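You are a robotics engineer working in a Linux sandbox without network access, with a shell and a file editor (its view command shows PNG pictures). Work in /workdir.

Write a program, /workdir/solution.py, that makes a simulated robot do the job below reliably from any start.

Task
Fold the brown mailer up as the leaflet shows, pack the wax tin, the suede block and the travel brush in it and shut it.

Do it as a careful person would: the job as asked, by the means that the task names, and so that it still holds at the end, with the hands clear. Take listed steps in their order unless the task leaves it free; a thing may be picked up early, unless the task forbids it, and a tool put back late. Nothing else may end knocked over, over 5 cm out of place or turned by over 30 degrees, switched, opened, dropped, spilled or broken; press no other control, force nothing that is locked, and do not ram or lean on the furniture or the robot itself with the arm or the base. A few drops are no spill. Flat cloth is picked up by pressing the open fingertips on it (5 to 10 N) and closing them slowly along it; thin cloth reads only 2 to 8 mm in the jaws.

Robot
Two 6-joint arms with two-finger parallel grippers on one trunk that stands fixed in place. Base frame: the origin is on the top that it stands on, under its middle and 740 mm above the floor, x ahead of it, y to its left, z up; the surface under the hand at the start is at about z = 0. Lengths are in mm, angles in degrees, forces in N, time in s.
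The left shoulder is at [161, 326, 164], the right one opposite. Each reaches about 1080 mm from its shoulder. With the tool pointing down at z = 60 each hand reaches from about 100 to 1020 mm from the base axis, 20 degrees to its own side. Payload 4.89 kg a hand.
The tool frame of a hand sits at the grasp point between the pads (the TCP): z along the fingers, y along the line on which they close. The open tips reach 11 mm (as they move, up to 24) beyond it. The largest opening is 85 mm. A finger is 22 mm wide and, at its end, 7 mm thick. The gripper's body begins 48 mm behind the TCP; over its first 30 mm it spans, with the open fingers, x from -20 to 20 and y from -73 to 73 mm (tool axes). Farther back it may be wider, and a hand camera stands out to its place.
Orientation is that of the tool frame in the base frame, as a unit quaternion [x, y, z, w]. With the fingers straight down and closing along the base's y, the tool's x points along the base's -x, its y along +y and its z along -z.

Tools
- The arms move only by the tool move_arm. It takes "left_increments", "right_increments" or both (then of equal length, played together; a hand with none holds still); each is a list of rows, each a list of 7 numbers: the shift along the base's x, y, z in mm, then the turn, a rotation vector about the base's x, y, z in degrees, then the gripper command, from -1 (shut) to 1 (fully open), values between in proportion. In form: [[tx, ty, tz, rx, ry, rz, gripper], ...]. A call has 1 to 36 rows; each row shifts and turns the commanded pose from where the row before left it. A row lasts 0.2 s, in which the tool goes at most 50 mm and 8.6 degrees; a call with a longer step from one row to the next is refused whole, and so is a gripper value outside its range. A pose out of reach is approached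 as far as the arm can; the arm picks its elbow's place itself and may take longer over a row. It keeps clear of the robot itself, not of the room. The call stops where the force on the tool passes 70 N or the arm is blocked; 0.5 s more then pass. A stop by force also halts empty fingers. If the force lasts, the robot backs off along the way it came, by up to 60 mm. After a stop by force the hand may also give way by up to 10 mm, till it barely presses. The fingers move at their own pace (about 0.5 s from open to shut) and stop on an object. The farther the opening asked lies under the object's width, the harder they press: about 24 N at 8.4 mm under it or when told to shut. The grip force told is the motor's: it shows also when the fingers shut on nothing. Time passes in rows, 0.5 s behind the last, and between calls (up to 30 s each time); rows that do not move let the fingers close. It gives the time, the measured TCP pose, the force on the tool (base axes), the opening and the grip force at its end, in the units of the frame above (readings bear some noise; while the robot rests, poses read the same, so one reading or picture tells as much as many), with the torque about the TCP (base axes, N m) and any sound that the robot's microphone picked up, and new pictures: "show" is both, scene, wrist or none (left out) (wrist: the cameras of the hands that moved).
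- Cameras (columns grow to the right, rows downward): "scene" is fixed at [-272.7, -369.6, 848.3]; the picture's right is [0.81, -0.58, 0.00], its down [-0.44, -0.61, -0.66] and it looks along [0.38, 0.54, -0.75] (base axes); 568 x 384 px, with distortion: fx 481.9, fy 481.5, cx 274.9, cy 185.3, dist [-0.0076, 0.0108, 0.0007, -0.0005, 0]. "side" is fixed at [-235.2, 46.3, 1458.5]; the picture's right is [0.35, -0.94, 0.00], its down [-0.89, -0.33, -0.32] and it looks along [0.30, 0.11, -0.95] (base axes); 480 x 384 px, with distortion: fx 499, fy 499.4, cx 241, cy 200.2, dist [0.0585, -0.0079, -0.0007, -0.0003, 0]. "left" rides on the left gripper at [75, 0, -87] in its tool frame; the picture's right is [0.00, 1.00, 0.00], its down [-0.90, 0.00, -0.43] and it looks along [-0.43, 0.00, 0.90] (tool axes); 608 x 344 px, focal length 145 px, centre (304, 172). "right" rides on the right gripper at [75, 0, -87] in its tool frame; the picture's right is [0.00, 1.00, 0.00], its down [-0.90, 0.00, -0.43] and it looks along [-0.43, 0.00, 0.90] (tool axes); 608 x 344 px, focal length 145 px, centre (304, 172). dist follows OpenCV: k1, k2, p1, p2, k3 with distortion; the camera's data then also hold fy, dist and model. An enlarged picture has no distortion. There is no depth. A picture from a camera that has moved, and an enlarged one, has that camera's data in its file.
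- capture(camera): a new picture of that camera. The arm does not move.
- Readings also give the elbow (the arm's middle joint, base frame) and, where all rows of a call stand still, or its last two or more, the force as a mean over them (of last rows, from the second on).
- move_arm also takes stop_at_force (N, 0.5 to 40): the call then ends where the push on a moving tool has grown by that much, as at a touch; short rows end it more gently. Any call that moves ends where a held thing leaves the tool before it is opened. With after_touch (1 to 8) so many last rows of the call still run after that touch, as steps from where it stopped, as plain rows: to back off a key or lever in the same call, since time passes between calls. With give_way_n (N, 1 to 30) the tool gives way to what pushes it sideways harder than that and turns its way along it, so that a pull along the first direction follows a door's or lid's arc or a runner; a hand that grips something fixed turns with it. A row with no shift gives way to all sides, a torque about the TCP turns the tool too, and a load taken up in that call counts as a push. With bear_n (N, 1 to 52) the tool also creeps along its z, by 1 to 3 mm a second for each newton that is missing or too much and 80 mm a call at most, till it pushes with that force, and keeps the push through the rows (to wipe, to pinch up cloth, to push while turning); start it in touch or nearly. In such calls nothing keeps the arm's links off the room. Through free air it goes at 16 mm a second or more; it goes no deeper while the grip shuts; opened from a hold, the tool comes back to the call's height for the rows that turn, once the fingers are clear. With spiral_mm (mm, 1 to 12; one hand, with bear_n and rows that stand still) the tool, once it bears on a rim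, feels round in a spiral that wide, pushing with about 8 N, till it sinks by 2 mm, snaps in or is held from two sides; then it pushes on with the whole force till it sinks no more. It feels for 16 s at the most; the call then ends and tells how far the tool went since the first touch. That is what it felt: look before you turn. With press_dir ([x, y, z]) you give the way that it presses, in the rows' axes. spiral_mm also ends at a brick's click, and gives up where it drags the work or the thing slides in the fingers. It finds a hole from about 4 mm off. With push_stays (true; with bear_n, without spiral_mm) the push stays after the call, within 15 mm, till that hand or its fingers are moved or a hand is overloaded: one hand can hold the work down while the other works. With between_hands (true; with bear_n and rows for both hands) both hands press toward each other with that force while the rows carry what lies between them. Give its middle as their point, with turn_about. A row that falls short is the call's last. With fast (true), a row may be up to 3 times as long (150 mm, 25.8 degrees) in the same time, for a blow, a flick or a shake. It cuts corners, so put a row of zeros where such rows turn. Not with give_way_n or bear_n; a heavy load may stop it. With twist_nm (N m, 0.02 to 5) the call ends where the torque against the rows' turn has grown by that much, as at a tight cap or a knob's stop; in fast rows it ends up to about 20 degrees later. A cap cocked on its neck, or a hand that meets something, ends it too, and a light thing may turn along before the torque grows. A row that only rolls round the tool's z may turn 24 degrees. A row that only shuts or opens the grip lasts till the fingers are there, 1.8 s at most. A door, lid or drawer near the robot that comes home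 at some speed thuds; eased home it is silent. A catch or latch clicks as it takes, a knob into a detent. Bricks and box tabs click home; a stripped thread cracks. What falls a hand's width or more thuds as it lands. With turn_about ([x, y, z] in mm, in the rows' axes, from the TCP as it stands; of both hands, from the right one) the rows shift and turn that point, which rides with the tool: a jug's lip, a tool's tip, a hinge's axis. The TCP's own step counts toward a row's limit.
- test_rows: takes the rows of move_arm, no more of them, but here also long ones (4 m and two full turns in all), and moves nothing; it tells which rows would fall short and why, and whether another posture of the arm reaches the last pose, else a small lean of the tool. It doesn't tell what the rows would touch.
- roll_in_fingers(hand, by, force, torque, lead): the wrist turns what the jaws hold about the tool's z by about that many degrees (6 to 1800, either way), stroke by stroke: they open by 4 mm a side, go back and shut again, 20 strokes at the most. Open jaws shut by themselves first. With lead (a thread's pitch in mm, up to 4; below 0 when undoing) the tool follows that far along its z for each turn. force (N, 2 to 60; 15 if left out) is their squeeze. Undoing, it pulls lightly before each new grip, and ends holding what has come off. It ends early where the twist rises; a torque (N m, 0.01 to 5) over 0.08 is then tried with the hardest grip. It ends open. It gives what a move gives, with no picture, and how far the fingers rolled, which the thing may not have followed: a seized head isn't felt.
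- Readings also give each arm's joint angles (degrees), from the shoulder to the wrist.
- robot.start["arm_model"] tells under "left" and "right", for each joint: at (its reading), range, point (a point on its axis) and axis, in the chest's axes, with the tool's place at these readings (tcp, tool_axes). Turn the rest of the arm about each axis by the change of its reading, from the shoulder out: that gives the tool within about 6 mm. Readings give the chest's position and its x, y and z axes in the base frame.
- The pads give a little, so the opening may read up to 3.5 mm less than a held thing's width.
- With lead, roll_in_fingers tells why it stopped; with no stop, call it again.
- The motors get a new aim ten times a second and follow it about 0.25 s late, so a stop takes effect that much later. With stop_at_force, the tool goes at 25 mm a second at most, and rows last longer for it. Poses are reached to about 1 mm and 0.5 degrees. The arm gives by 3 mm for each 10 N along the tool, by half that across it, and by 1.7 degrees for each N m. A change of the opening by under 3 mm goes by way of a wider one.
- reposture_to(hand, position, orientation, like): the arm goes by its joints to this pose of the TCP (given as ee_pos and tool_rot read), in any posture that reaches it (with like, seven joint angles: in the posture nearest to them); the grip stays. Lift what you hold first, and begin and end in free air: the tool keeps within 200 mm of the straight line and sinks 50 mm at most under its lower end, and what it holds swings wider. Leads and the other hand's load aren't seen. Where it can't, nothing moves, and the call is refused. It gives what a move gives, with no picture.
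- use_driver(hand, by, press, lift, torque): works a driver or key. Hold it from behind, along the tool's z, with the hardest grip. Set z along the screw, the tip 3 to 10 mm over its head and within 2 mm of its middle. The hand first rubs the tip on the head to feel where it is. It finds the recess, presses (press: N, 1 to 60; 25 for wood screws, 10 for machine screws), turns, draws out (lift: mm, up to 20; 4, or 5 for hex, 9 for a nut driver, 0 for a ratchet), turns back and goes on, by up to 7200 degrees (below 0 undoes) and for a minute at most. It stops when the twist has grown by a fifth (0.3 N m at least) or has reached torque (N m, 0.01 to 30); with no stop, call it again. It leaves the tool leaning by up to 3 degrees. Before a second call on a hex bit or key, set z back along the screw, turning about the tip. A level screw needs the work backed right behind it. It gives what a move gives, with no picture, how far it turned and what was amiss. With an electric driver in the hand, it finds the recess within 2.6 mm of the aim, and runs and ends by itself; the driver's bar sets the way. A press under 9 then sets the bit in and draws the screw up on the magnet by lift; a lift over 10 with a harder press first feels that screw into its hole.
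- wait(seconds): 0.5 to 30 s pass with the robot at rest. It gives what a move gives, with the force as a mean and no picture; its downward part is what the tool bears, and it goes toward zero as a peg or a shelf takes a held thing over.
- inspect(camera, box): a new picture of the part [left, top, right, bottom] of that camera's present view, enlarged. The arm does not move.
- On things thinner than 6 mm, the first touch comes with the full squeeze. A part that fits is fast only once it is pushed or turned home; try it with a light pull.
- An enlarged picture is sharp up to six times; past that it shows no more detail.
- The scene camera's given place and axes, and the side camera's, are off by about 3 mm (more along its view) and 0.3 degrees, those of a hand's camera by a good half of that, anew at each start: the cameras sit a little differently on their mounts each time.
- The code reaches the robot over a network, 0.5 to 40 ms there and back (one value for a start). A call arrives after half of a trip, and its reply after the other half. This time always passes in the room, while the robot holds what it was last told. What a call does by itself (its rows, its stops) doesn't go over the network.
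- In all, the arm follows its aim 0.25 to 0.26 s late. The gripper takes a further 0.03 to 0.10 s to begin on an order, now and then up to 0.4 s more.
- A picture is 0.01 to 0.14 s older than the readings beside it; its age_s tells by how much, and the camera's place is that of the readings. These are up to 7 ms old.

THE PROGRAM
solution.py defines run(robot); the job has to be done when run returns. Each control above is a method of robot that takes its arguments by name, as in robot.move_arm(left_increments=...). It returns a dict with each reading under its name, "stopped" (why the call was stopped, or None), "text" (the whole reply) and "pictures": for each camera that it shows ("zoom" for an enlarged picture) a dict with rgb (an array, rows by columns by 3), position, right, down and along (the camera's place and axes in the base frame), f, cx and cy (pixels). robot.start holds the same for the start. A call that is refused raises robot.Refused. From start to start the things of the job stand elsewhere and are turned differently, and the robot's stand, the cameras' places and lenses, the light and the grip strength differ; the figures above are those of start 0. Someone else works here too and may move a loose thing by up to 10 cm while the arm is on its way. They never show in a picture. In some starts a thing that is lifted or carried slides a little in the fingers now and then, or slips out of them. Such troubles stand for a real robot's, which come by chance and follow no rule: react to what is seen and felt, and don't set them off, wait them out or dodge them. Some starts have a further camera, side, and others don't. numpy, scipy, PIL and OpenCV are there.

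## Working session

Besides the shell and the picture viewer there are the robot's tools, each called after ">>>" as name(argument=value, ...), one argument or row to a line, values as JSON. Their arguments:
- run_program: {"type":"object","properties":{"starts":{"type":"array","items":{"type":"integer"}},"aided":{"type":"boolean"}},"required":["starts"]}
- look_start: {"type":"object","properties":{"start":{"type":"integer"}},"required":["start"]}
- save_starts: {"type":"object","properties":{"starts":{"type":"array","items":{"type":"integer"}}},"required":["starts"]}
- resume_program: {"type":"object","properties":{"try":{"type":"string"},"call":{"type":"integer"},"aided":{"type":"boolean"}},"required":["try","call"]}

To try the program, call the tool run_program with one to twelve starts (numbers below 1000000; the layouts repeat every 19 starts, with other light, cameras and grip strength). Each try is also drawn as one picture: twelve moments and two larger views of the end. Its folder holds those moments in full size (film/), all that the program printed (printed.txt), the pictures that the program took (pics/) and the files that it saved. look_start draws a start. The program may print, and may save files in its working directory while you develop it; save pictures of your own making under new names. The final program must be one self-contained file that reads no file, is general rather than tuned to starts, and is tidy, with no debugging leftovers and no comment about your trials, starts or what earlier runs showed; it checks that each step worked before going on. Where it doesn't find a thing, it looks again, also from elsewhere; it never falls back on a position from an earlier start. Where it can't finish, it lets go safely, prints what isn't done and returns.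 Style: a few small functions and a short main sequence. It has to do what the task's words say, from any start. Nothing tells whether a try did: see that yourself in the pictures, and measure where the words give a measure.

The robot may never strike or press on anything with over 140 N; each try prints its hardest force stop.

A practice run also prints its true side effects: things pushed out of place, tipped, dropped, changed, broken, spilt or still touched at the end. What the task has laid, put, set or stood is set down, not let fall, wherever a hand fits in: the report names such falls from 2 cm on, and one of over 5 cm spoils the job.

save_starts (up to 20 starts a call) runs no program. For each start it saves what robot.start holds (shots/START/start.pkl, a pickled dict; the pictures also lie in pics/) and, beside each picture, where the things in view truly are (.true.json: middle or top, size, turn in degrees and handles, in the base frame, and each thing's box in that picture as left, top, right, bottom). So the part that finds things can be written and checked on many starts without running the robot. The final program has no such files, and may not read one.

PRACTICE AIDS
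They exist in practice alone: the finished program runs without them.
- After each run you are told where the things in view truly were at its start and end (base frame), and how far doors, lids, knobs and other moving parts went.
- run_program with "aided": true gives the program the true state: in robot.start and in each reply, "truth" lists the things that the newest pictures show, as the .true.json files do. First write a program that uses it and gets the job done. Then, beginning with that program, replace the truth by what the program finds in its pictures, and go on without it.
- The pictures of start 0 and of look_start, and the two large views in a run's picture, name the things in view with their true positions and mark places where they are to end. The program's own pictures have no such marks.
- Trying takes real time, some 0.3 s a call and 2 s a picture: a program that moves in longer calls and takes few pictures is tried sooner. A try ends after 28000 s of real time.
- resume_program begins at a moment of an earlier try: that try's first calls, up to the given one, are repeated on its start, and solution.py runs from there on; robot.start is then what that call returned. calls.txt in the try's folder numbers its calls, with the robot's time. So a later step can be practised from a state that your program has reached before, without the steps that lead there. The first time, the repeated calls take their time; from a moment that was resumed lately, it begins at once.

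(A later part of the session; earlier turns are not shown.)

```bash
cd /workdir; ls; ls src exp loc runs; cat b.sh; cat src/a_motion.py
```

```text
__pycache__
b.sh
exp
geo.py
loc
pics
rect.py
runs
s2.pk
shots
solution.py
src
start0
v
v.png
exp:
dbg.py
e1.py
e2.py
e3.py
e4.py
e5.py
e6.py
e7.py
e8.py
e9.py
f1.py
f2.py
lib.py

loc:
base.py
kin.py
o1.py
o2.py
o3.py
o4.py
o5.py
o6.py
s1.pk
s2.pk
sim.py
t0.py
t1.py
v.png

runs:
002_start11
003_start10
004_start10
005_start10
006_start10
007_start10
008_start10
009_start0
009_start11
009_start14
009_start15
009_start16
009_start8
010_start13
011_start10
012_start10
013_start10
014_start10

src:
a_motion.py
c_fold.py
#!/bin/bash
cd /workdir; cat src/[a-y]_*.py exp/dbg.py "$@" > solution.py; python3 -m py_compile solution.py
import numpy as np
import cv2
from collections import namedtuple
from scipy.spatial.transform import Rotation

HANDS = {-1: "left", 1: "right"}
CARD = 1.5


class Failed(Exception):
    """A step that could not be done."""


def vec(*values):
    return np.array(values, float)


def unit(degrees):
    return vec(np.cos(np.radians(degrees)), np.sin(np.radians(degrees)))


def spin(x=0.0, y=0.0, z=0.0):
    return Rotation.from_rotvec(np.radians([x, y, z]))


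def tip_reach(opening):
    """How far the fingertips stand beyond the tool's centre point."""
    return np.sqrt(57.5 ** 2 - (opening / 2 - 5.5) ** 2) - 33.1


def down(camera, lean_x=0.0, lean_y=0.0):
    """Fingers down, the camera toward that bearing, the wrist leaning toward +x and +y."""
    return spin(-lean_y, lean_x) * spin(z=camera) * spin(x=180)


# A waypoint: the point between the fingertips, the tool's turn, the opening, and mm per row to get there.
Way = namedtuple("Way", "tip turn opening pace", defaults=(None, None, 45.0))


class Arms:
    """Moves the hands (-1 left, 1 right) along waypoints given in a frame on the table."""

    def __init__(self, robot):
        self.robot, self.reading = robot, robot.start
        self.origin, self.axes = vec(0, 0, 0), spin()
        self.opening = {h: float(np.clip(self.read(h, "opening"), 0, 85)) for h in HANDS}
        self.aim = {h: self.measured(h) for h in HANDS}

    def read(self, hand, name):
        return np.array(self.reading[f"{HANDS[hand]}_{name}"], float)

    def measured(self, hand):
        return self.read(hand, "ee_pos"), Rotation.from_quat(self.read(hand, "tool_rot"))

    def set_frame(self, x, y, yaw):
        self.origin, self.axes = vec(x, y, self.origin[2]), spin(z=yaw)

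    def force(self, hand):
        return self.axes.inv().apply(self.read(hand, "ft_force"))

    def local(self, pose, opening):
        tip = pose[0] + pose[1].apply([0, 0, tip_reach(max(opening, 0))])
        return Way(self.axes.inv().apply(tip - self.origin), self.axes.inv() * pose[1], opening)

    def at(self, hand):
        return self.local(self.aim[hand], self.opening[hand])

    def felt(self, hand):
        return self.local(self.measured(hand), float(np.clip(self.read(hand, "opening"), 0, 85)))

    def trust_reading(self, *hands):
        """In free air, count from where the hand really is, which cancels the arm's sag."""
        for hand in hands:
            self.aim[hand] = self.measured(hand)

    def poses(self, hand, ways):
        """One tool pose and opening for each row along the waypoints."""
        here, out = self.at(hand), []
        for way in ways:
            way = Way(*(old if new is None else new for old, new in zip(here, way)))
            shift, turn = np.subtract(way.tip, here.tip), (way.turn * here.turn.inv()).as_rotvec()
            sweep = np.degrees(np.linalg.norm(turn))
            count = max(np.linalg.norm(shift) / way.pace, sweep / min(8.0, way.pace), 1.0)
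            for part in np.linspace(0, 1, int(np.ceil(count - 1e-6)) + 1)[1:]:
                opening = here.opening + part * (way.opening - here.opening)
                tool = self.axes * Rotation.from_rotvec(part * turn) * here.turn
                tip = self.origin + self.axes.apply(here.tip + part * shift)
                out.append((tip - tool.apply([0, 0, tip_reach(max(opening, 0))]), tool, opening))
            here = way
        return out

    def move(self, paths, **options):
        """Plays each hand's waypoints together; returns why the arms stopped early, if they did."""
        plans = {h: self.poses(h, ways) for h, ways in paths.items()}
        length = max(map(len, plans.values()))
        for first in range(0, length, 36):
            rows = {h: [] for h in plans}
            for hand, plan in plans.items():
                for i in range(first, min(first + 36, length)):
                    place, tool, opening = plan[min(i, len(plan) - 1)]
                    turn = np.degrees((tool * self.aim[hand][1].inv()).as_rotvec())
                    grip = np.clip(opening / 42.5 - 1, -1, 1)
                    rows[hand].append([float(v) for v in (*(place - self.aim[hand][0]), *turn, grip)])
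                    self.aim[hand], self.opening[hand] = (place, tool), opening
            self.reading = self.robot.move_arm(**{f"{HANDS[h]}_increments": r for h, r in rows.items()}, **options)
            if self.reading["stopped"]:
                self.trust_reading(*plans)
                return self.reading["stopped"]
        return None

    def go(self, hand, *ways, **options):
        return self.move({hand: ways}, **options)


def pause(seconds):
    return [Way(None)] * round(seconds / 0.2)
```

```bash
cd /workdir; cat src/c_fold.py; cat exp/dbg.py exp/f1.py
```

```text
HINGE_Y, WALL, LID, TUCK = 48.7, 61.7, 94.9, 56.2
FINGER = 11.0


def press(arms, hand, xy, turn, newtons=32.0):
    """Pins the card under the shut fingertips."""
    low = min(turn.apply([[x, y, 0] for x in (-FINGER, FINGER) for y in (-7, 7)])[:, 2])
    arms.go(hand, Way(vec(*xy, 10 - low), turn, 0))
    arms.trust_reading(hand)
    arms.go(hand, Way(vec(*xy, CARD - low), turn, pace=8), Way(vec(*xy, CARD - low - newtons / 3), pace=5))
    missing = newtons - arms.force(hand)[2]
    if abs(missing) > 5:
        arms.go(hand, Way(arms.at(hand).tip - [0, 0, missing / 3]))


def swing(hinge, out, radius, angles, back, up, pace):
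    """Fingertip waypoints round a crease that lies on the table."""
    return [Way(vec(*(hinge + out * (radius * unit(a)[0] + back)), up + radius * unit(a)[1]), pace=pace) for a in angles]


def catch_edge(arms, hand, hinge, out, length, turn):
    """Creases a flat flap up by its edge with the fingers' side; returns the waypoints that get under it."""
    beside = hinge + out * (length + FINGER + 6)
    arms.go(hand, Way(vec(*beside, 8), turn, 0))
    arms.trust_reading(hand)
    arms.go(hand, Way(vec(*beside, -1.8), turn, pace=6), Way(vec(*(beside - 8.5 * out), -1.8), pace=4))
    edge = (arms.felt(hand).tip[:2] - hinge) @ out - length; say(arms, 'catch', ())
    arms.go(hand, *swing(hinge, out, length - 2.5, (3, 7, 12, *range(18, 61, 7)), edge, -0.8, 8)); say(arms, 'up')
    again = swing(hinge, out, length, range(18, 44, 5), edge - 2.5, 3 - length * unit(18)[1], 8)
    return [Way(vec(*beside, 0.75 * length)), Way(vec(*beside, 3), pace=25), *again]


def chain(wall, lid, hand_angle, stretch=0.0, **rest):
    """The pinch on the tuck flap that gives the back wall and the lid's crease these angles."""
    y, z = vec(HINGE_Y, CARD / 2) + WALL * unit(wall) + (LID + stretch) * unit(wall + lid) + 28 * unit(hand_angle)
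    return Way(vec(30, y, z), down(0, 0, 90 - hand_angle), **rest)


def along(way, distance, **changes):
    """The waypoint moved along its own fingers."""
    return way._replace(tip=way.tip + way.turn.apply([0, 0, distance]), **changes)


def blend(*corners, steps=4):
    """Evenly spaced values between tuples of angles."""
    return [np.add(a, np.subtract(b, a) * k / steps) for a, b in zip(corners, corners[1:]) for k in range(1, steps + 1)]


def grab_tuck(arms):
    hinge, out = vec(30, HINGE_Y + WALL + LID), vec(0, 1)
    press(arms, -1, (15, 135), down(180, -10, -25)); say(arms, 'press')
    arms.go(1, *catch_edge(arms, 1, hinge, out, TUCK, down(90)), Way(vec(30, hinge[1] + 6, 25), pace=10)); say(arms, 'tuck')
    grip = chain(0, 0, 58, opening=34)
    arms.go(1, Way(vec(30, 262, 35), pace=25), Way(vec(30, 270, 70)), along(grip, -42))
    arms.trust_reading(1)
    arms.go(1, grip._replace(pace=15), Way(None, opening=0), *pause(0.4)); say(arms, 'pinch')
    arms.go(-1, Way(vec(15, 135, 40)))


def fold_back_wall(arms):
    press(arms, -1, (-62, -30), down(-90, -15, -15)); say(arms, 'press')
    ways = lambda *corners: [chain(*angles, pace=25) for angles in blend(*corners)]
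    arms.go(1, *ways((0, 0, 58, 0), (30, 0, 65, 2), (95, 0, 110, 4))); say(arms, 'A')
    arms.go(1, *ways((95, 0, 110, 4), (60, 0, 78, 3), (28, 0, 56, 2.5))); say(arms, 'B')
    arms.go(1, *ways((28, 0, 56, 2.5), (60, -50, 60, 0))); say(arms, 'C')
    arms.go(1, *ways((60, -50, 60, 0), (110, -70, 75, 0), (174, -84, 96, 0))); say(arms, 'D')
    arms.go(1, *ways((174, -84, 96, 0), (90, -38, 90, 0))); say(arms, 'E')
    arms.go(1, Way(None, opening=40), along(arms.at(1), -45, opening=40)); say(arms, 'free')
    arms.go(-1, Way(vec(-62, -30, 20)))


def fold_front_wall(arms):
    hinge, out = vec(66, -HINGE_Y), vec(0, -1)
    press(arms, -1, (-35, 28), down(-90, -18, -3))
    arms.go(1, Way(vec(120, 0, 190), None, 0), Way(vec(66, -110, 90), down(-90)))
    start = catch_edge(arms, 1, hinge, out, 61.3, down(-90))
    arms.go(1, *start, *swing(hinge, out, 45, (*range(45, 171, 15), 173), FINGER, CARD, 12)); say(arms, 'front')
    arms.go(1, *swing(hinge, out, 45, (150, 120, 90, 70), 16, 5, 25), Way(vec(66, -95, 90))); say(arms, 'free')

np.set_printoptions(precision=1, suppress=True, linewidth=200)
SHORT={'front wall':'front','back wall':'back','lid':'lid','tuck flap':'tuck'}
for _s,_n in(('left','L'),('right','R')):
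    SHORT.update({_s+' front ear':'fe'+_n,_s+' back ear':'be'+_n,_s+' lid wing':'w'+_n,_s+' outer wall':'o'+_n,_s+' wall top':'t'+_n,_s+' inner wall':'i'+_n})
def log(*a):
    with open('log.txt','a') as f: print(*a,file=f)
def things(r):
    t=r.get('truth') or []
    if isinstance(t,dict): t=t.get('things',t)
    return {x['name']:x for x in t}
def truth(A,cams=('scene','side')):
    T={}
    for c in cams:
        try: T.update(things(A.robot.capture(camera=c)))
        except A.robot.Refused: pass
    return T
def say(A,tag='',cams=('scene','side')):
    T=truth(A,cams); m=T.get('brown mailer')
    o=f"{tag} t={A.reading['time']:.1f} "+(f"[{m['centre'][0]:.0f} {m['centre'][1]:.0f} {m['centre'][2]:.0f} {m['yaw']:.0f} {m['tilt']}] " if m else '')
    o+=' '.join(f"{SHORT[n[13:]]}={t['now']:.0f}" for n,t in T.items() if 'now' in t and abs(t['now'])>1.5)
    for h in HANDS:
        F=A.force(h); e=A.felt(h).tip-A.at(h).tip
        if np.linalg.norm(F)>1.8: o+=f" |{HANDS[h][0]} F{F} e{e}"
        if 1<A.read(h,'opening')<84: o+=f" o{A.read(h,'opening')}"
    if A.reading['stopped']: o+=' STOP '+str(A.reading['stopped'])
    for line in A.reading.get('text','').split('\n'):
        if any(w in line for w in('sound','click','thud','short')): o+=' ~'+line[:150]
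    log(o); return T
def reframe(A,T):
    m=T['brown mailer']; A.set_frame(m['centre'][0],m['centre'][1],m['yaw'])
def come_in(A):
    A.move({h:[Way(vec(*A.at(h).tip[:2],380),None,0)] for h in HANDS})
def run(robot):
    A=Arms(robot); reframe(A,things(robot.start))
    come_in(A)
    A.move({-1:[Way(vec(-100,100,380),down(180)),Way(vec(15,135,60),down(180,-10,-25))],1:[Way(vec(150,200,380),down(0)),Way(vec(30,279,60),down(90))]})
    grab_tuck(A)
    A.set_frame(240,-10,-90); A.move({1:[chain(0,0,58,pace=20)],-1:[Way(vec(-62,-30,50),down(-90,-15,-15))]}); say(A,'drag')
    fold_back_wall(A); fold_front_wall(A)
    for c in('left','right'): robot.capture(camera=c)
```

```bash
cd /workdir; cat loc/sim.py; cat loc/base.py; cat loc/o5.py
```

```text
"""My own rough stand-in model (measured dimensions) for designing motions offline."""
import numpy as np, mujoco as mj, cv2, copy, pickle, kin
from scipy.spatial.transform import Rotation as Rot
T=1.5
def s(*a): return ' '.join(f'{v/1000:.6f}' for v in a)
def rect(x0,x1,y0,y1): return [(x0,y0),(x1,y0),(x1,y1),(x0,y1)]
EAR=[(83.6,51.5),(125,51.5),(128.5,55),(128.5,93),(103,107.5),(83.6,109)]
WING=[(77.8,112.5),(90,116),(100,121),(110,128),(120,138),(131.5,152),(131.5,181.5),(77.8,200)]
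TUCK=[(74,205.6)]+[(52+22*np.cos(a),239.5+22*np.sin(a)) for a in np.radians([0,22,45,68,90])]
TUCK+=[(-x,y) for x,y in TUCK[::-1]]
def mir(P,sx,sy=1): return [(x*sx,y*sy) for x,y in P]
# name: parent, pivot, axis, crease length, polygons
PAN={'floor':(None,None,None,0,[rect(-79.7,79.7,-48.6,48.6)]+[mir(rect(79.7,85.6,10.5,48.6),a,b) for a in(1,-1) for b in(1,-1)]+[mir(rect(83.3,85.6,-10.5,10.5),a) for a in(1,-1)]),
 'front':('floor',(0,-48.7),(-1,0),167,[rect(-83.3,-10.5,-110,-49),rect(10.5,83.3,-110,-49),rect(-10.5,10.5,-100,-49)]),
 'back':('floor',(0,48.7),(1,0),167,[rect(-83.3,83.3,49,110.2)]),
 'lid':('back',(0,110.4),(1,0),155,[rect(-77.4,77.4,110.6,205.1)]),
 'tuck':('lid',(0,205.3),(1,0),148,[TUCK])}
for n,a in(('R',1),('L',-1)):
    PAN.update({'fe'+n:('front',(83.3*a,-80),(0,-a),58,[mir(EAR,a,-1)]),'be'+n:('back',(83.3*a,80),(0,-a),58,[mir(EAR,a)]),
     'w'+n:('lid',(77.5*a,157),(0,-a),88,[mir(WING,a)]),'o'+n:('floor',(85.8*a,0),(0,-a),97,[mir(rect(86,147.6,-49,49),a)]),
     't'+n:('o'+n,(147.8*a,0),(0,-a),95,[mir(rect(148,152.1,-47,47),a)]),
     'i'+n:('t'+n,(152.3*a,0),(0,-a),93,[mir([(152.5,-46.5),(213.3,-43.3),(213.3,43.3),(152.5,46.5)],a)])})
HINGES=[n for n in PAN if n!='floor']
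def xml(P):
    meshes=[]
    def prism(name,poly,z0,z1):
        meshes.append(f'<mesh name="{name}" vertex="'+' '.join(s(x,y,z) for x,y in poly for z in(z0,z1))+'"/>')
    def panel(n):
        par,piv,ax,L,polys=PAN[n]; o=''
        if par: o+=f'<joint name="{n}" pos="{s(*piv,T/2)}" axis="{ax[0]} {ax[1]} 0" range="-172 172" stiffness="{P["k"]*L}" damping="{P["k"]*L*0.03}" armature="6e-5"/>'
        for i,p in enumerate(polys):
            p=np.array(p,float); lo,hi=p.min(0),p.max(0)
            if len(p)==4 and len(set(p[:,0]))==2 and len(set(p[:,1]))==2: o+=f'<geom name="{n}.{i}" class="card" type="box" pos="{s(*(lo+hi)/2,T/2)}" size="{s(*(hi-lo)/2,T/2)}"/>'
            else: prism(f'{n}{i}',p,0,T); o+=f'<geom name="{n}.{i}" class="card" type="mesh" mesh="{n}{i}"/>'
        for c in PAN:
            if PAN[c][0]==n: o+=f'<body name="{c}">{panel(c)}</body>'
        return o
    def hull(name,pts,xw): meshes.append(f'<mesh name="{name}" vertex="'+' '.join(s(x,y,z) for y,z in pts for x in(-xw,xw))+'"/>')
    def bar(name,a,b,r,xw): hull(name,[(p[0]+r*np.cos(t),p[1]+r*np.sin(t)) for p in(a,b) for t in np.arange(8)*np.pi/4+np.pi/8],xw)
    bar('driver',(0,0),(31.5,-4.1),5.5,19.5); bar('coupler',(0,0),(6.1,47.6),6,7); bar('spring',(0,0),(37,44),6,19.5)
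    hull('follower',[(5,-3),(5,3),(-12,14),(-24.5,14),(-24.5,4),(-18,0),(0,-5.5)],13.5)
    hull('finger',[(-24.5,13),(-11.5,13),(-13,45),(-18.5,50.8),(-24.5,50.8)],10.7)
    meshes.append('<mesh name="palm" vertex="'+' '.join([s(37.5*np.cos(t),37.5*np.sin(t),z) for t in np.arange(16)*np.pi/8 for z in(-150,-102)]+[s(x,y,z) for x,y,z in[(a*31,b*37,-82) for a in(1,-1) for b in(1,-1)]+[(a*19,b*18,-62) for a in(1,-1) for b in(1,-1)]])+'"/>')
    def hand(h,bit):
        c=f'contype="{bit}" conaffinity="{7^bit}" class="hand"'
        o=f'<body name="{h}" gravcomp="1">'
        for i,k in enumerate((2200,2200,3000)): o+=f'<joint name="{h}{i}" type="slide" axis="{" ".join(str(int(i==j)) for j in range(3))}" stiffness="{k}" damping="{k*.06}"/>'
        o+=f'<joint name="{h}3" type="ball" stiffness="34" damping="2"/>'
        o+=f'<geom name="{h}.palm" {c} type="mesh" mesh="palm" mass=".6"/><geom name="{h}.palm2" {c} type="box" pos="{s(0,0,-56)}" size="{s(10,14,7)}"/><geom name="{h}.box" {c} type="box" pos="{s(-41.5,0,-101.5)}" size="{s(11.5,12,18.5)}"/>'
        o+=f'<geom name="{h}.cam" {c} type="box" pos="{s(81,0,-99)}" size="{s(16,21,16)}" rgba=".2 .2 .6 1"/><geom name="{h}.mount" {c} type="box" pos="{s(55,0,-125)}" size="{s(30,15,12)}"/>'
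        o+=f'<geom name="{h}.wrist" {c} type="cylinder" pos="{s(0,0,-220)}" size="{s(41,75)}" rgba=".7 .8 .9 1"/>'
        for f,q in(('a','1 0 0 0'),('b','0 0 0 1')):
            n=h+f; G='gravcomp="1"'; J='axis="1 0 0" armature=".001"'
            o+=f'''<body quat="{q}" {G}><body name="{n}d" pos="{s(0,30.6,-83.5)}" {G}><joint name="{n}d" axis="1 0 0" range="0 47" armature=".005" damping=".1" solreflimit=".005 1" solimplimit=".95 .99 .001"/><geom name="{n}.driver" {c} type="mesh" mesh="driver"/>
<body name="{n}c" pos="{s(0,31.5,-4.1)}" {G}><joint {J} range="-90 0" solreflimit=".005 1" solimplimit=".95 .99 .001"/><geom name="{n}.coupler" {c} type="mesh" mesh="coupler"/></body></body>
<body name="{n}s" pos="{s(0,13.2,-77.5)}" {G}><joint {J} range="-17 46" stiffness=".05" springref="150" damping=".00125"/><geom name="{n}.spring" {c} type="mesh" mesh="spring"/>
<body name="{n}f" pos="{s(0,55,37.5)}" {G}><joint {J} pos="{s(0,-18,6.5)}" range="-50 50"/><geom name="{n}.follower" {c} type="mesh" mesh="follower"/><geom name="{n}.finger" {c} type="mesh" mesh="finger"/>
<geom name="{n}.pad" {c} type="box" pos="{s(0,-22,32.27)}" size="{s(11,3.5,18.75)}" rgba=".35 .35 .35 1"/><site name="{n}" pos="{s(0,-25.5,40)}"/></body></body></body>'''
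        return o+'</body>'
    body=f'<body name="floor"><freejoint name="floor"/>{panel("floor")}</body>'+hand('left',2)+hand('right',4)
    for n,g,m,col in(('tin',f'type="cylinder" size="{s(26,8.5)}"',.04,'.6 .1 .1'),('block',f'type="box" size="{s(29,13.5,8)}"',.02,'.1 .3 .7'),('brush',f'type="box" size="{s(40,14,11)}"',.025,'.9 .5 .2')):
        body+=f'<body name="{n}"><freejoint name="{n}"/><geom name="{n}" {g} mass="{m}" rgba="{col} 1" friction=".6" conaffinity="7"/></body>'
    eq=''.join(f'<connect anchor="0 0 0" body1="{h}{f}f" body2="{h}{f}c" solimp=".95 .99 .001" solref=".005 1"/>' for h in('left','right') for f in'ab')+''.join(f'<joint joint1="{h}ad" joint2="{h}bd" solimp=".95 .99 .001" solref=".005 1"/>' for h in('left','right'))
    eq+=''.join(f'<connect name="latch{n}" site1="tab{n}" site2="slot{n}" active="false" solref=".02 1" solimp=".95 .99 .001"/>' for n in'RL')
    for n,a in(('R',1),('L',-1)):
        body=body.replace(f'<body name="i{n}">',f'<body name="i{n}"><site name="tab{n}" pos="{s(213.3*a,0,T/2)}"/>').replace('<freejoint name="floor"/>',f'<freejoint name="floor"/><site name="slot{n}" pos="{s(81.3*a,0,1.75)}"/>')
    act=''.join(f'<general name="{h}" joint="{h}ad" biastype="affine" gainprm="50" biasprm="0 -50 -2" forcerange="-2.6 2.6"/>' for h in('left','right'))
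    return f'''<mujoco><option timestep="0.002" cone="elliptic" impratio="10" integrator="implicitfast"/><default><geom solref=".004 1" solimp=".98 .998 .0003" friction="{P['mu']}"/>
<default class="card"><geom density="300" priority="1" conaffinity="7" rgba=".75 .58 .38 1"/></default><default class="hand"><geom mass=".01" rgba=".25 .25 .25 1" friction=".8"/></default></default>
<asset>{''.join(meshes)}</asset><worldbody><geom name="table" type="plane" size="2 2 .1" conaffinity="7" rgba=".45 .6 .45 1"/>{body}</worldbody><contact>{''.join(f'<pair geom1="{h}a.pad" geom2="{h}b.pad" solref=".004 1" solimp=".95 .99 .001" friction=".7 .7"/>' for h in HANDS)}</contact><equality>{eq}</equality><actuator>{act}</actuator></mujoco>'''
HANDS=('left','right')
class Sim:
    class Refused(Exception): pass
    def __init__(S,blank=(240,-10,-90),items=((500,-330,0),(600,-330,0),(500,-430,0)),mu=.37,k=6e-4,seed=0,err=0):
        S.m=m=mj.MjModel.from_xml_string(xml(dict(mu=mu,k=k))); m.dof_armature[:6]=[.08]*3+[3e-4]*3; mj.mj_setConst(m,mj.MjData(m)); S.d=d=mj.MjData(m); S.rng=np.random.default_rng(seed)
        def put(n,x,y,a,z): d.joint(n).qpos[:]=[x/1e3,y/1e3,z/1e3,np.cos(np.radians(a)/2),0,0,np.sin(np.radians(a)/2)]
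        put('floor',*blank,0)
        for n,p,z in zip(('tin','block','brush'),items,(8.5,8,11)): put(n,*p,z)
        S.cmd={h:[np.array([300,250.*a,300]),Rot.from_quat([0,1,0,0]),1.] for h,a in zip(HANDS,(1,-1))}
        S.err={h:S.rng.normal(0,err,3) for h in HANDS}
        S.qa=np.array([m.joint(n).qposadr[0] for n in HINGES]); S.ha={h:m.joint(h+'0').qposadr[0] for h in HANDS}
        for h in HANDS: S.aim(h,*S.cmd[h]); d.qpos[S.ha[h]:S.ha[h]+7]=m.qpos_spring[S.ha[h]:S.ha[h]+7]
        S.plast=np.zeros(len(HINGES)); S.visc=S.plast.copy(); S.seen={}; S.clear={}; S.origin=blank; S.frames=[]; S.film=None; S.fmax=0
        S.gh=np.array([{'l':0,'r':1}.get(m.geom(i).name[0],-1) if m.geom(i).name[:4] in('left','righ') else -1 for i in range(m.ngeom)])
        S.tick(20); S.start=S.read()
    def aim(S,h,p,R,g):
        a=S.ha[h]; S.m.qpos_spring[a:a+3]=(p+S.err[h])/1e3; S.m.qpos_spring[a+3:a+7]=np.roll(R.as_quat(),1)
        w=(g+1)*42.5; u=S.d.actuator(h).ctrl; want=np.radians(np.interp(w,[0,19.2,40.9,62.7,85],[44.66,35.38,24.62,13.25,.3])-.3)+(.06 if g<=-1 else 0)
        u[0]+=np.clip(want-u[0],-.016,.016)
    def tick(S,n=1):
        m,d=S.m,S.d
        for _ in range(n):
            mj.mj_step(m,d,5); q=np.degrees(d.qpos[S.qa]); r=S.plast
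            for sg in(1,-1):
                fw=(sg*q-10)/1.85; go=(sg*r>=0)&(fw>sg*r); r[go]=sg*fw[go]
                back=(sg*r>0)&(sg*(r+S.visc-q)>32); r[back]=sg*np.maximum(sg*(q-S.visc)[back]+32,0)
            e=q-r-S.visc; S.visc+=.01/4*np.where(abs(e)>8,(.19*(q-r)-S.visc)*(np.sign(.19*(q-r)-S.visc)==np.sign(e)),0)
            m.qpos_spring[S.qa]=np.radians(r+S.visc)
            for s_ in'RL':
                if np.linalg.norm(d.site('tab'+s_).xpos-d.site('slot'+s_).xpos)<.0015: d.eq_active[m.eq('latch'+s_).id]=1
            if round(d.time*100)%5==0: S.contacts()
            if S.film and round(d.time*100)%S.film==0: S.frames.append((d.time,d.qpos.copy()))
    def contacts(S):
        F=np.zeros((2,3)); f=np.zeros(6); c=S.d.contact
        for i in np.nonzero((S.gh[c.geom1]>=0)|(S.gh[c.geom2]>=0))[0]:
            mj.mj_contactForce(S.m,S.d,i,f); w=c.frame[i].reshape(3,3).T@f[:3]; a,b=c.geom1[i],c.geom2[i]
            if S.gh[a]==S.gh[b]: continue
            if S.gh[b]>=0: F[S.gh[b]]+=w
            if S.gh[a]>=0: F[S.gh[a]]-=w
            if S.gh[a]<0: a,b=b,a
            na,nb=S.m.geom(a).name,S.m.geom(b).name
            k=na[0].upper()+'.'+na.split('.')[1]+'>'+(nb if S.gh[b]>=0 else nb.split('.')[0]); S.seen[k]=max(S.seen.get(k,0),f[0])
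        S.fmax=max(S.fmax,np.linalg.norm(F,axis=1).max()); return F
    def pose(S,h): b=S.d.body(h); return b.xpos*1e3,Rot.from_quat(np.roll(b.xquat,-1))
    def read(S,stopped=None):
        F=S.contacts(); o={'time':S.d.time,'stopped':stopped,'text':'','pictures':{}}
        for i,h in enumerate(HANDS):
            p,R=S.pose(h); o[h+'_ee_pos']=p.copy(); o[h+'_tool_rot']=R.as_quat(); o[h+'_ft_force']=F[i]+S.rng.normal(0,.4,3)
            o[h+'_opening']=round(float(np.linalg.norm(S.d.site(h+'a').xpos-S.d.site(h+'b').xpos)*1e3),1)
        return o
    def hold(S,n):
        for _ in range(n):
            for h in HANDS: S.aim(h,*S.cmd[h])
            S.tick()
    def wait(S,seconds): S.hold(int(seconds*100)); return S.read()
    def move_arm(S,left_increments=None,right_increments=None,stop_at_force=None,**kw):
        rows={h:np.array(r) for h,r in zip(HANDS,(left_increments,right_increments)) if r is not None}; F0=S.contacts(); stop=None
        for k in range(len(next(iter(rows.values())))):
            assert k<36 and all(np.linalg.norm(r[k,:3])<=50.01 and np.linalg.norm(r[k,3:6])<=8.61 for r in rows.values())
            n=max(20,int(max(np.linalg.norm(r[k,:3]) for r in rows.values())*4)) if stop_at_force else 20
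            for j in range(n):
                for h,r in rows.items(): c=S.cmd[h]; c[0]=c[0]+r[k,:3]/n; c[1]=Rot.from_rotvec(np.radians(r[k,3:6])/n)*c[1]; c[2]=r[k,6]
                S.hold(1)
                if j%4==3:
                    F=S.contacts()
                    if np.linalg.norm(F,axis=1).max()>70: stop='force 70'
                    if stop_at_force and any(np.linalg.norm(F[i]-F0[i])>stop_at_force for i,h in enumerate(HANDS) if h in rows): stop='touch'
                if stop: break
            for k_,v in kin.check({a:(S.cmd[h][0],S.cmd[h][1].as_matrix()) for a,h in zip((-1,1),HANDS)}).items(): S.clear[k_]=min(S.clear.get(k_,1e9),v)
            if stop:
                for h in rows: S.cmd[h][0]=S.pose(h)[0]-S.err[h]
                break
        S.hold(50); return S.read(stop)
    def blank(S):
        b=S.d.body('floor'); R=b.xmat.reshape(3,3); return b.xpos*1e3,np.degrees(np.arctan2(R[1,0],R[0,0])),np.degrees(np.arccos(min(1,R[2,2])))
    def angles(S): return dict(zip(HINGES,np.degrees(S.d.qpos[S.qa])))
    def say(S,tag=''):
        p,y,t=S.blank(); print(f'{tag} t={S.d.time:.1f} [{p[0]:.1f} {p[1]:.1f} {p[2]:.1f} {y:.1f} {t:.0f}]',' '.join(f'{k}={v:.0f}' for k,v in S.angles().items() if abs(v)>2),'|',' '.join(f'{k}:{v:.0f}' for k,v in S.seen.items() if v>.3),*[f'!{k}={v:.0f}' for k,v in S.clear.items() if v<{'w3':5,'elbow':8,'self':55}.get(k[1:],25)]); S.seen={}; S.clear={}
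    def save(S,f): pickle.dump((S.d.qpos.copy(),S.d.ctrl.copy(),S.d.eq_active.copy(),S.d.time,S.plast,S.visc,S.cmd),open(f,'wb'))
    def load(S,f):
        S.d.qpos[:],S.d.ctrl[:],S.d.eq_active[:],S.d.time,S.plast,S.visc,S.cmd=pickle.load(open(f,'rb')); S.d.qvel[:]=0; S.m.qpos_spring[S.qa]=np.radians(S.plast+S.visc); S.hold(10); S.start=S.read(); return S
    def view(S,az=-60,el=25,at=(0,20,60),span=380,W=300,H=240,qpos=None):
        origin=S.origin; m=S.m; d=S.d
        if qpos is not None: d=mj.MjData(m); d.qpos[:]=qpos; mj.mj_kinematics(m,d)
        B=Rot.from_euler('z',origin[2],degrees=True).as_matrix(); c=(B@np.array(at,float)+[*origin[:2],0])/1e3; a,e=np.radians([az+origin[2],el])
        f=-np.array([np.cos(a)*np.cos(e),np.sin(a)*np.cos(e),np.sin(e)]); r=np.cross(f,[0,0,1]); r/=np.linalg.norm(r); dn=np.cross(f,r)
        u,v=np.meshgrid(np.arange(W)-W/2,np.arange(H)-H/2); D=f+(u[...,None]*r+v[...,None]*dn)*span/W/1500; D/=np.linalg.norm(D,axis=2,keepdims=True)
        g=np.zeros(W*H,np.int32); z=np.zeros(W*H); N=np.zeros(W*H*3)
        mj.mj_multiRay(m,d,c-1.5*f,D.ravel(),None,1,-1,g,z,N,W*H,5.)
        sh=.55+.45*np.abs(N.reshape(-1,3)@np.array([.3,.5,.81])); im=(m.geom_rgba[g,:3][:,::-1]*sh[:,None]*255); im[g<0]=230; im=im.reshape(H,W,3); b=m.geom_bodyid[g].reshape(H,W)
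        im[:,1:][b[:,1:]!=b[:,:-1]]*=.5; im[1:][b[1:]!=b[:-1]]*=.5
        return im.astype(np.uint8)
    def sheet(S,f,n=8,t=None,cols=4,**kw):
        fr=[x for x in S.frames if t is None or t[0]<=x[0]<=t[1]]; ims=[]
        for i in np.linspace(0,len(fr)-1,n).astype(int): im=S.view(qpos=fr[i][1],**kw); cv2.putText(im,f'{fr[i][0]:.1f}',(3,13),0,.45,(0,0,0),1); ims.append(im)
        cv2.imwrite(f,np.vstack([np.hstack(ims[i:i+cols]) for i in range(0,n,cols)]))
import sys,time; sys.path.insert(0,'/workdir/loc')
from sim import *
import sim
def load(*fs):
    for f in fs: exec(compile(open(f).read(),f,'exec'),globals())
load('/workdir/src/a_motion.py','/workdir/src/c_fold.py')
np.set_printoptions(precision=1,suppress=True,linewidth=200)
def start(state=None,**kw):
    S=Sim(**kw)
    if state: S.load(state)
    S.film=10; A=Arms(S); A.set_frame(*S.origin)
    global SIM; SIM=S
    if state:
        for h,n in HANDS.items(): A.aim[h]=(S.cmd[n][0].copy(),S.cmd[n][1]); A.opening[h]=(S.cmd[n][2]+1)*42.5
    return S,A
def say(A,tag='',cams=None): SIM.say(tag)
from base import *
S,A=start(); A.move({-1:[Way(vec(-50,135,150),down(180,-10,-25),0)],1:[Way(vec(150,200,200),down(0),0),Way(vec(30,279,60),down(90))]}); S.say()
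grab_tuck(A); fold_back_wall(A); fold_front_wall(A); S.save('s2.pk'); S.sheet('v.png',az=-15,el=20,at=(0,50,90),span=480,n=8,t=(26,99))
```

```bash
cd /workdir; cat loc/kin.py; cat rect.py; ls pics v shots/10 shots/10/pics; cat loc/o6.py; cat exp/f2.py
```

```text
"""Offline arm model: posture, joint limits and capsule clearances."""
import numpy as np
def ik(h,p,R):
    """h=-1 left; mirrored to the right arm. Returns capsules [(a,b,r,name)], joints."""
    M=np.diag([1,-1,1.]) if h<0 else np.eye(3); p=M@p; x=M@R[:,0]; z=M@R[:,2]
    B=np.array([60,-420,0.]); W3=p-242*z; d=W3-B; D=np.hypot(*d[:2])
    if D<134: return None
    pan=np.arctan2(d[1],d[0])-np.arcsin(133.3/D); f=np.array([np.cos(pan),np.sin(pan),0]); n=np.array([-f[1],f[0],0])
    a=np.cross(z,n); a/=np.linalg.norm(a)       # wrist-2 axis, outward
    W2=W3-100*a; W1=W2-127*n; S=B+[0,0,163]; u,v=(W1-S)@f,W1[2]-163; L=np.hypot(u,v)
    if L>816: return None
    el=np.arccos((L*L-425**2-392**2)/(2*425*392)); up=np.arctan2(v,u)+np.arccos((425**2+L*L-392**2)/(2*425*L))
    E=S+425*(np.cos(up)*f+[0,0,np.sin(up)])
    q=dict(pan=np.degrees(pan),lift=90-np.degrees(up),elbow=np.degrees(el),w2=np.degrees(np.arccos(z@n)),w3=np.degrees(np.arctan2(x@np.cross(z,a),-x@a)))
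    C=[(B+[0,0,20],S,62,'base'),(S+78*n-20*n,S+158*n,60,'shoulder'),(S+138*n,E+138*n,50,'upper'),(E+20*n,E+150*n,57,'elbow'),(E+7*n,W1,38,'fore'),(W1-20*n,W1+110*n,41,'w1'),(W2-10*a,W2+90*a,41,'w2'),(W3-22*z,W3+92*z,41,'w3'),(W3+92*z,p-90*z,40,'palm'),(p-110*z+40*x,p-99*z+81*x,24,'cam')]
    return [(M@a_,M@b_,r,k) for a_,b_,r,k in C],q
def seg(a,b,c,d):
    t=np.linspace(0,1,13)[:,None]; P=a+t*(b-a); e=d-c; s=np.clip((P-c)@e/(e@e),0,1)[:,None]
    return np.linalg.norm(P-c-s*e,axis=1).min()
MAST=[(np.array([0,0,0.]),np.array([0,0,30.]),48,'foot'),(np.array([-60,0,75.]),np.array([35,0,75.]),25,'bracket'),(np.array([10,0,80.]),np.array([-110,0,850.]),20,'pole')]
def check(poses):
    out={}; caps={}
    def note(k,v): out[k]=min(out.get(k,1e9),v)
    for h,(p,R) in poses.items():
        n='LR'[h>0]; r=ik(h,p,R)
        if r is None: note(n+'reach',-99); continue
        C,q=r; caps[h]=C; note(n+'w3',175-abs(q['w3'])); note(n+'elbow',164-q['elbow'])
        for a,b,r_,k in C:
            note(n+'wall',718-max(a[0],b[0])-r_)
            for c,d,r2,k2 in MAST: note(n+'mast',seg(a,b,c,d)-r_-r2)
            if k in('w1','w2','w3','palm','cam'):
                for c,d,r2,k2 in C[:3]: note(n+'self',seg(a,b,c,d)-r_-r2)
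    if len(caps)==2:
        for a,b,r,k in caps[-1]:
            for c,d,r2,k2 in caps[1]: note('arms',seg(a,b,c,d)-r-r2)
    return out
if __name__=='__main__':
    import sys; sys.path.insert(0,'/workdir/loc'); exec(open('/workdir/src/a_motion.py').read())
    print(ik(-1,vec(574.8,297.3,244.3),np.diag([-1.,1,-1]))[1],ik(1,vec(546.4,-126.8,297.6),np.diag([-1.,1,-1]))[1])
    for h,tip,T in[(1,(426,17,20),down(0,0,48)),(1,(467,17,57),down(0,0,48)),(-1,(250,55,50),down(-90,-30,-15))]:
        R=(spin(z=-90)*T).as_matrix(); print({k:round(v) for k,v in check({h:(vec(*tip)-24*R[:,2],R)}).items()})
import cv2,json,numpy as np,sys
def load(f):
    c=json.load(open(f.replace('.png','.json'))); c['rgb']=cv2.imread(f); return c
def proj(c,P):
    d=P-np.array(c['position']); z=d@np.array(c['along']); x=d@np.array(c['right'])/z; y=d@np.array(c['down'])/z
    if 'dist' in c:
        k1,k2,p1,p2,k3=c['dist']; r=x*x+y*y; s=1+k1*r+k2*r*r+k3*r**3
        x,y=x*s+2*p1*x*y+p2*(r+2*x*x),y*s+p1*(r+2*y*y)+2*p2*x*y
    return np.stack([c['cx']+c['f']*x,c['cy']+c.get('fy',c['f'])*y],-1)
def rect(c,ctr,yaw,xr,yr,s,z=1.5,grid=10):
    a=np.radians(yaw); X,Y=np.meshgrid(np.arange(xr[0],xr[1],1/s),np.arange(yr[1],yr[0],-1/s))
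    P=np.stack([ctr[0]+X*np.cos(a)-Y*np.sin(a),ctr[1]+X*np.sin(a)+Y*np.cos(a),X*0+z],-1)
    uv=proj(c,P).astype(np.float32)-0.5
    im=cv2.remap(c['rgb'],uv[...,0],uv[...,1],cv2.INTER_CUBIC)
    if grid:
        o=im.copy()
        for x in range(int(np.ceil(xr[0]/grid))*grid,xr[1],grid):
            u=int((x-xr[0])*s); cv2.line(o,(u,0),(u,im.shape[0]),(255,255,255),1)
            if x%(2*grid)==0: cv2.putText(im,str(x),(u-12,12),0,0.4,(0,255,255),1);cv2.putText(o,str(x),(u-12,12),0,0.4,(0,255,255),1)
        for y in range(int(np.ceil(yr[0]/grid))*grid,yr[1],grid):
            v=int((yr[1]-y)*s); cv2.line(o,(0,v),(im.shape[1],v),(255,255,255),1)
            if y%(2*grid)==0: cv2.putText(im,str(y),(0,v+4),0,0.4,(0,255,255),1);cv2.putText(o,str(y),(0,v+4),0,0.4,(0,255,255),1)
        im=cv2.addWeighted(im,0.8,o,0.2,0)
    return im
pics:

shots/10:
pics
start.pkl

shots/10/pics:
000_left.json
000_left.png
000_left.true.json
000_right.json
000_right.png
000_right.true.json
000_scene.json
000_scene.png
000_scene.true.json
000_side.json
000_side.png
000_side.true.json

v:
a.png
b.png
scene_all.png
side_all.png
from base import *
for ns in(2,0):
    S,A=start(); S.m.opt.noslip_iterations=ns
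    A.move({-1:[Way(vec(15,135,50),down(180,-10,-25),0)],1:[Way(vec(150,200,200),down(0),0),Way(vec(30,279,60),down(90))]})
    hinge, out = vec(30, HINGE_Y + WALL + LID), vec(0, 1)
    press(A, -1, (15, 135), down(180, -10, -25))
    w=catch_edge(A, 1, hinge, out, TUCK, down(90)); print(A.force(1),A.felt(1).tip)
    tk=S.tick
    def tick(n=1):
        tk(n)
        if round(S.d.time*100)%15==0:
            p,R=S.pose('right'); tip=A.local((p,R),0).tip; a=S.angles()['tuck']
            print(f'{a:.0f}:dz={TUCK*np.sin(np.radians(a))+.75-.75*np.cos(np.radians(a))-tip[2]:.1f},F={S.contacts()[1][0]:.1f}',end=' ')
    S.tick=tick; A.go(1,*w,Way(vec(30, hinge[1] + 6, 25), pace=10)); print()
def run(robot):
    A=Arms(robot); A.set_frame(240,-10,-90); A.opening={-1:0,1:0}
    p=A.at(1).tip.copy(); log(p)
    def st(tag): log(tag,'cmd',A.at(1).tip,'is',A.felt(1).tip,'F',A.force(1),str(A.reading['stopped'])[:60],[l[:200] for l in A.reading['text'].split('\n') if 'short' in l or 'ound' in l])
    for z in(3,1,0,-1,-2,-3):
        A.go(1,Way(vec(*p[:2],z),pace=3)); st('down')
    for d in(2,4,6,8,10,12):
        A.go(1,Way(vec(p[0],p[1]+d,-3),pace=3)); st('in')
    for pace in(6,6,10,3):
        A.go(1,Way(p,pace=10)); A.trust_reading(1)
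        A.go(1,Way(vec(*p[:2],-1.8),pace=pace),Way(vec(p[0],p[1]+5,-1.8),pace=4)); st(f'pace {pace}')
```

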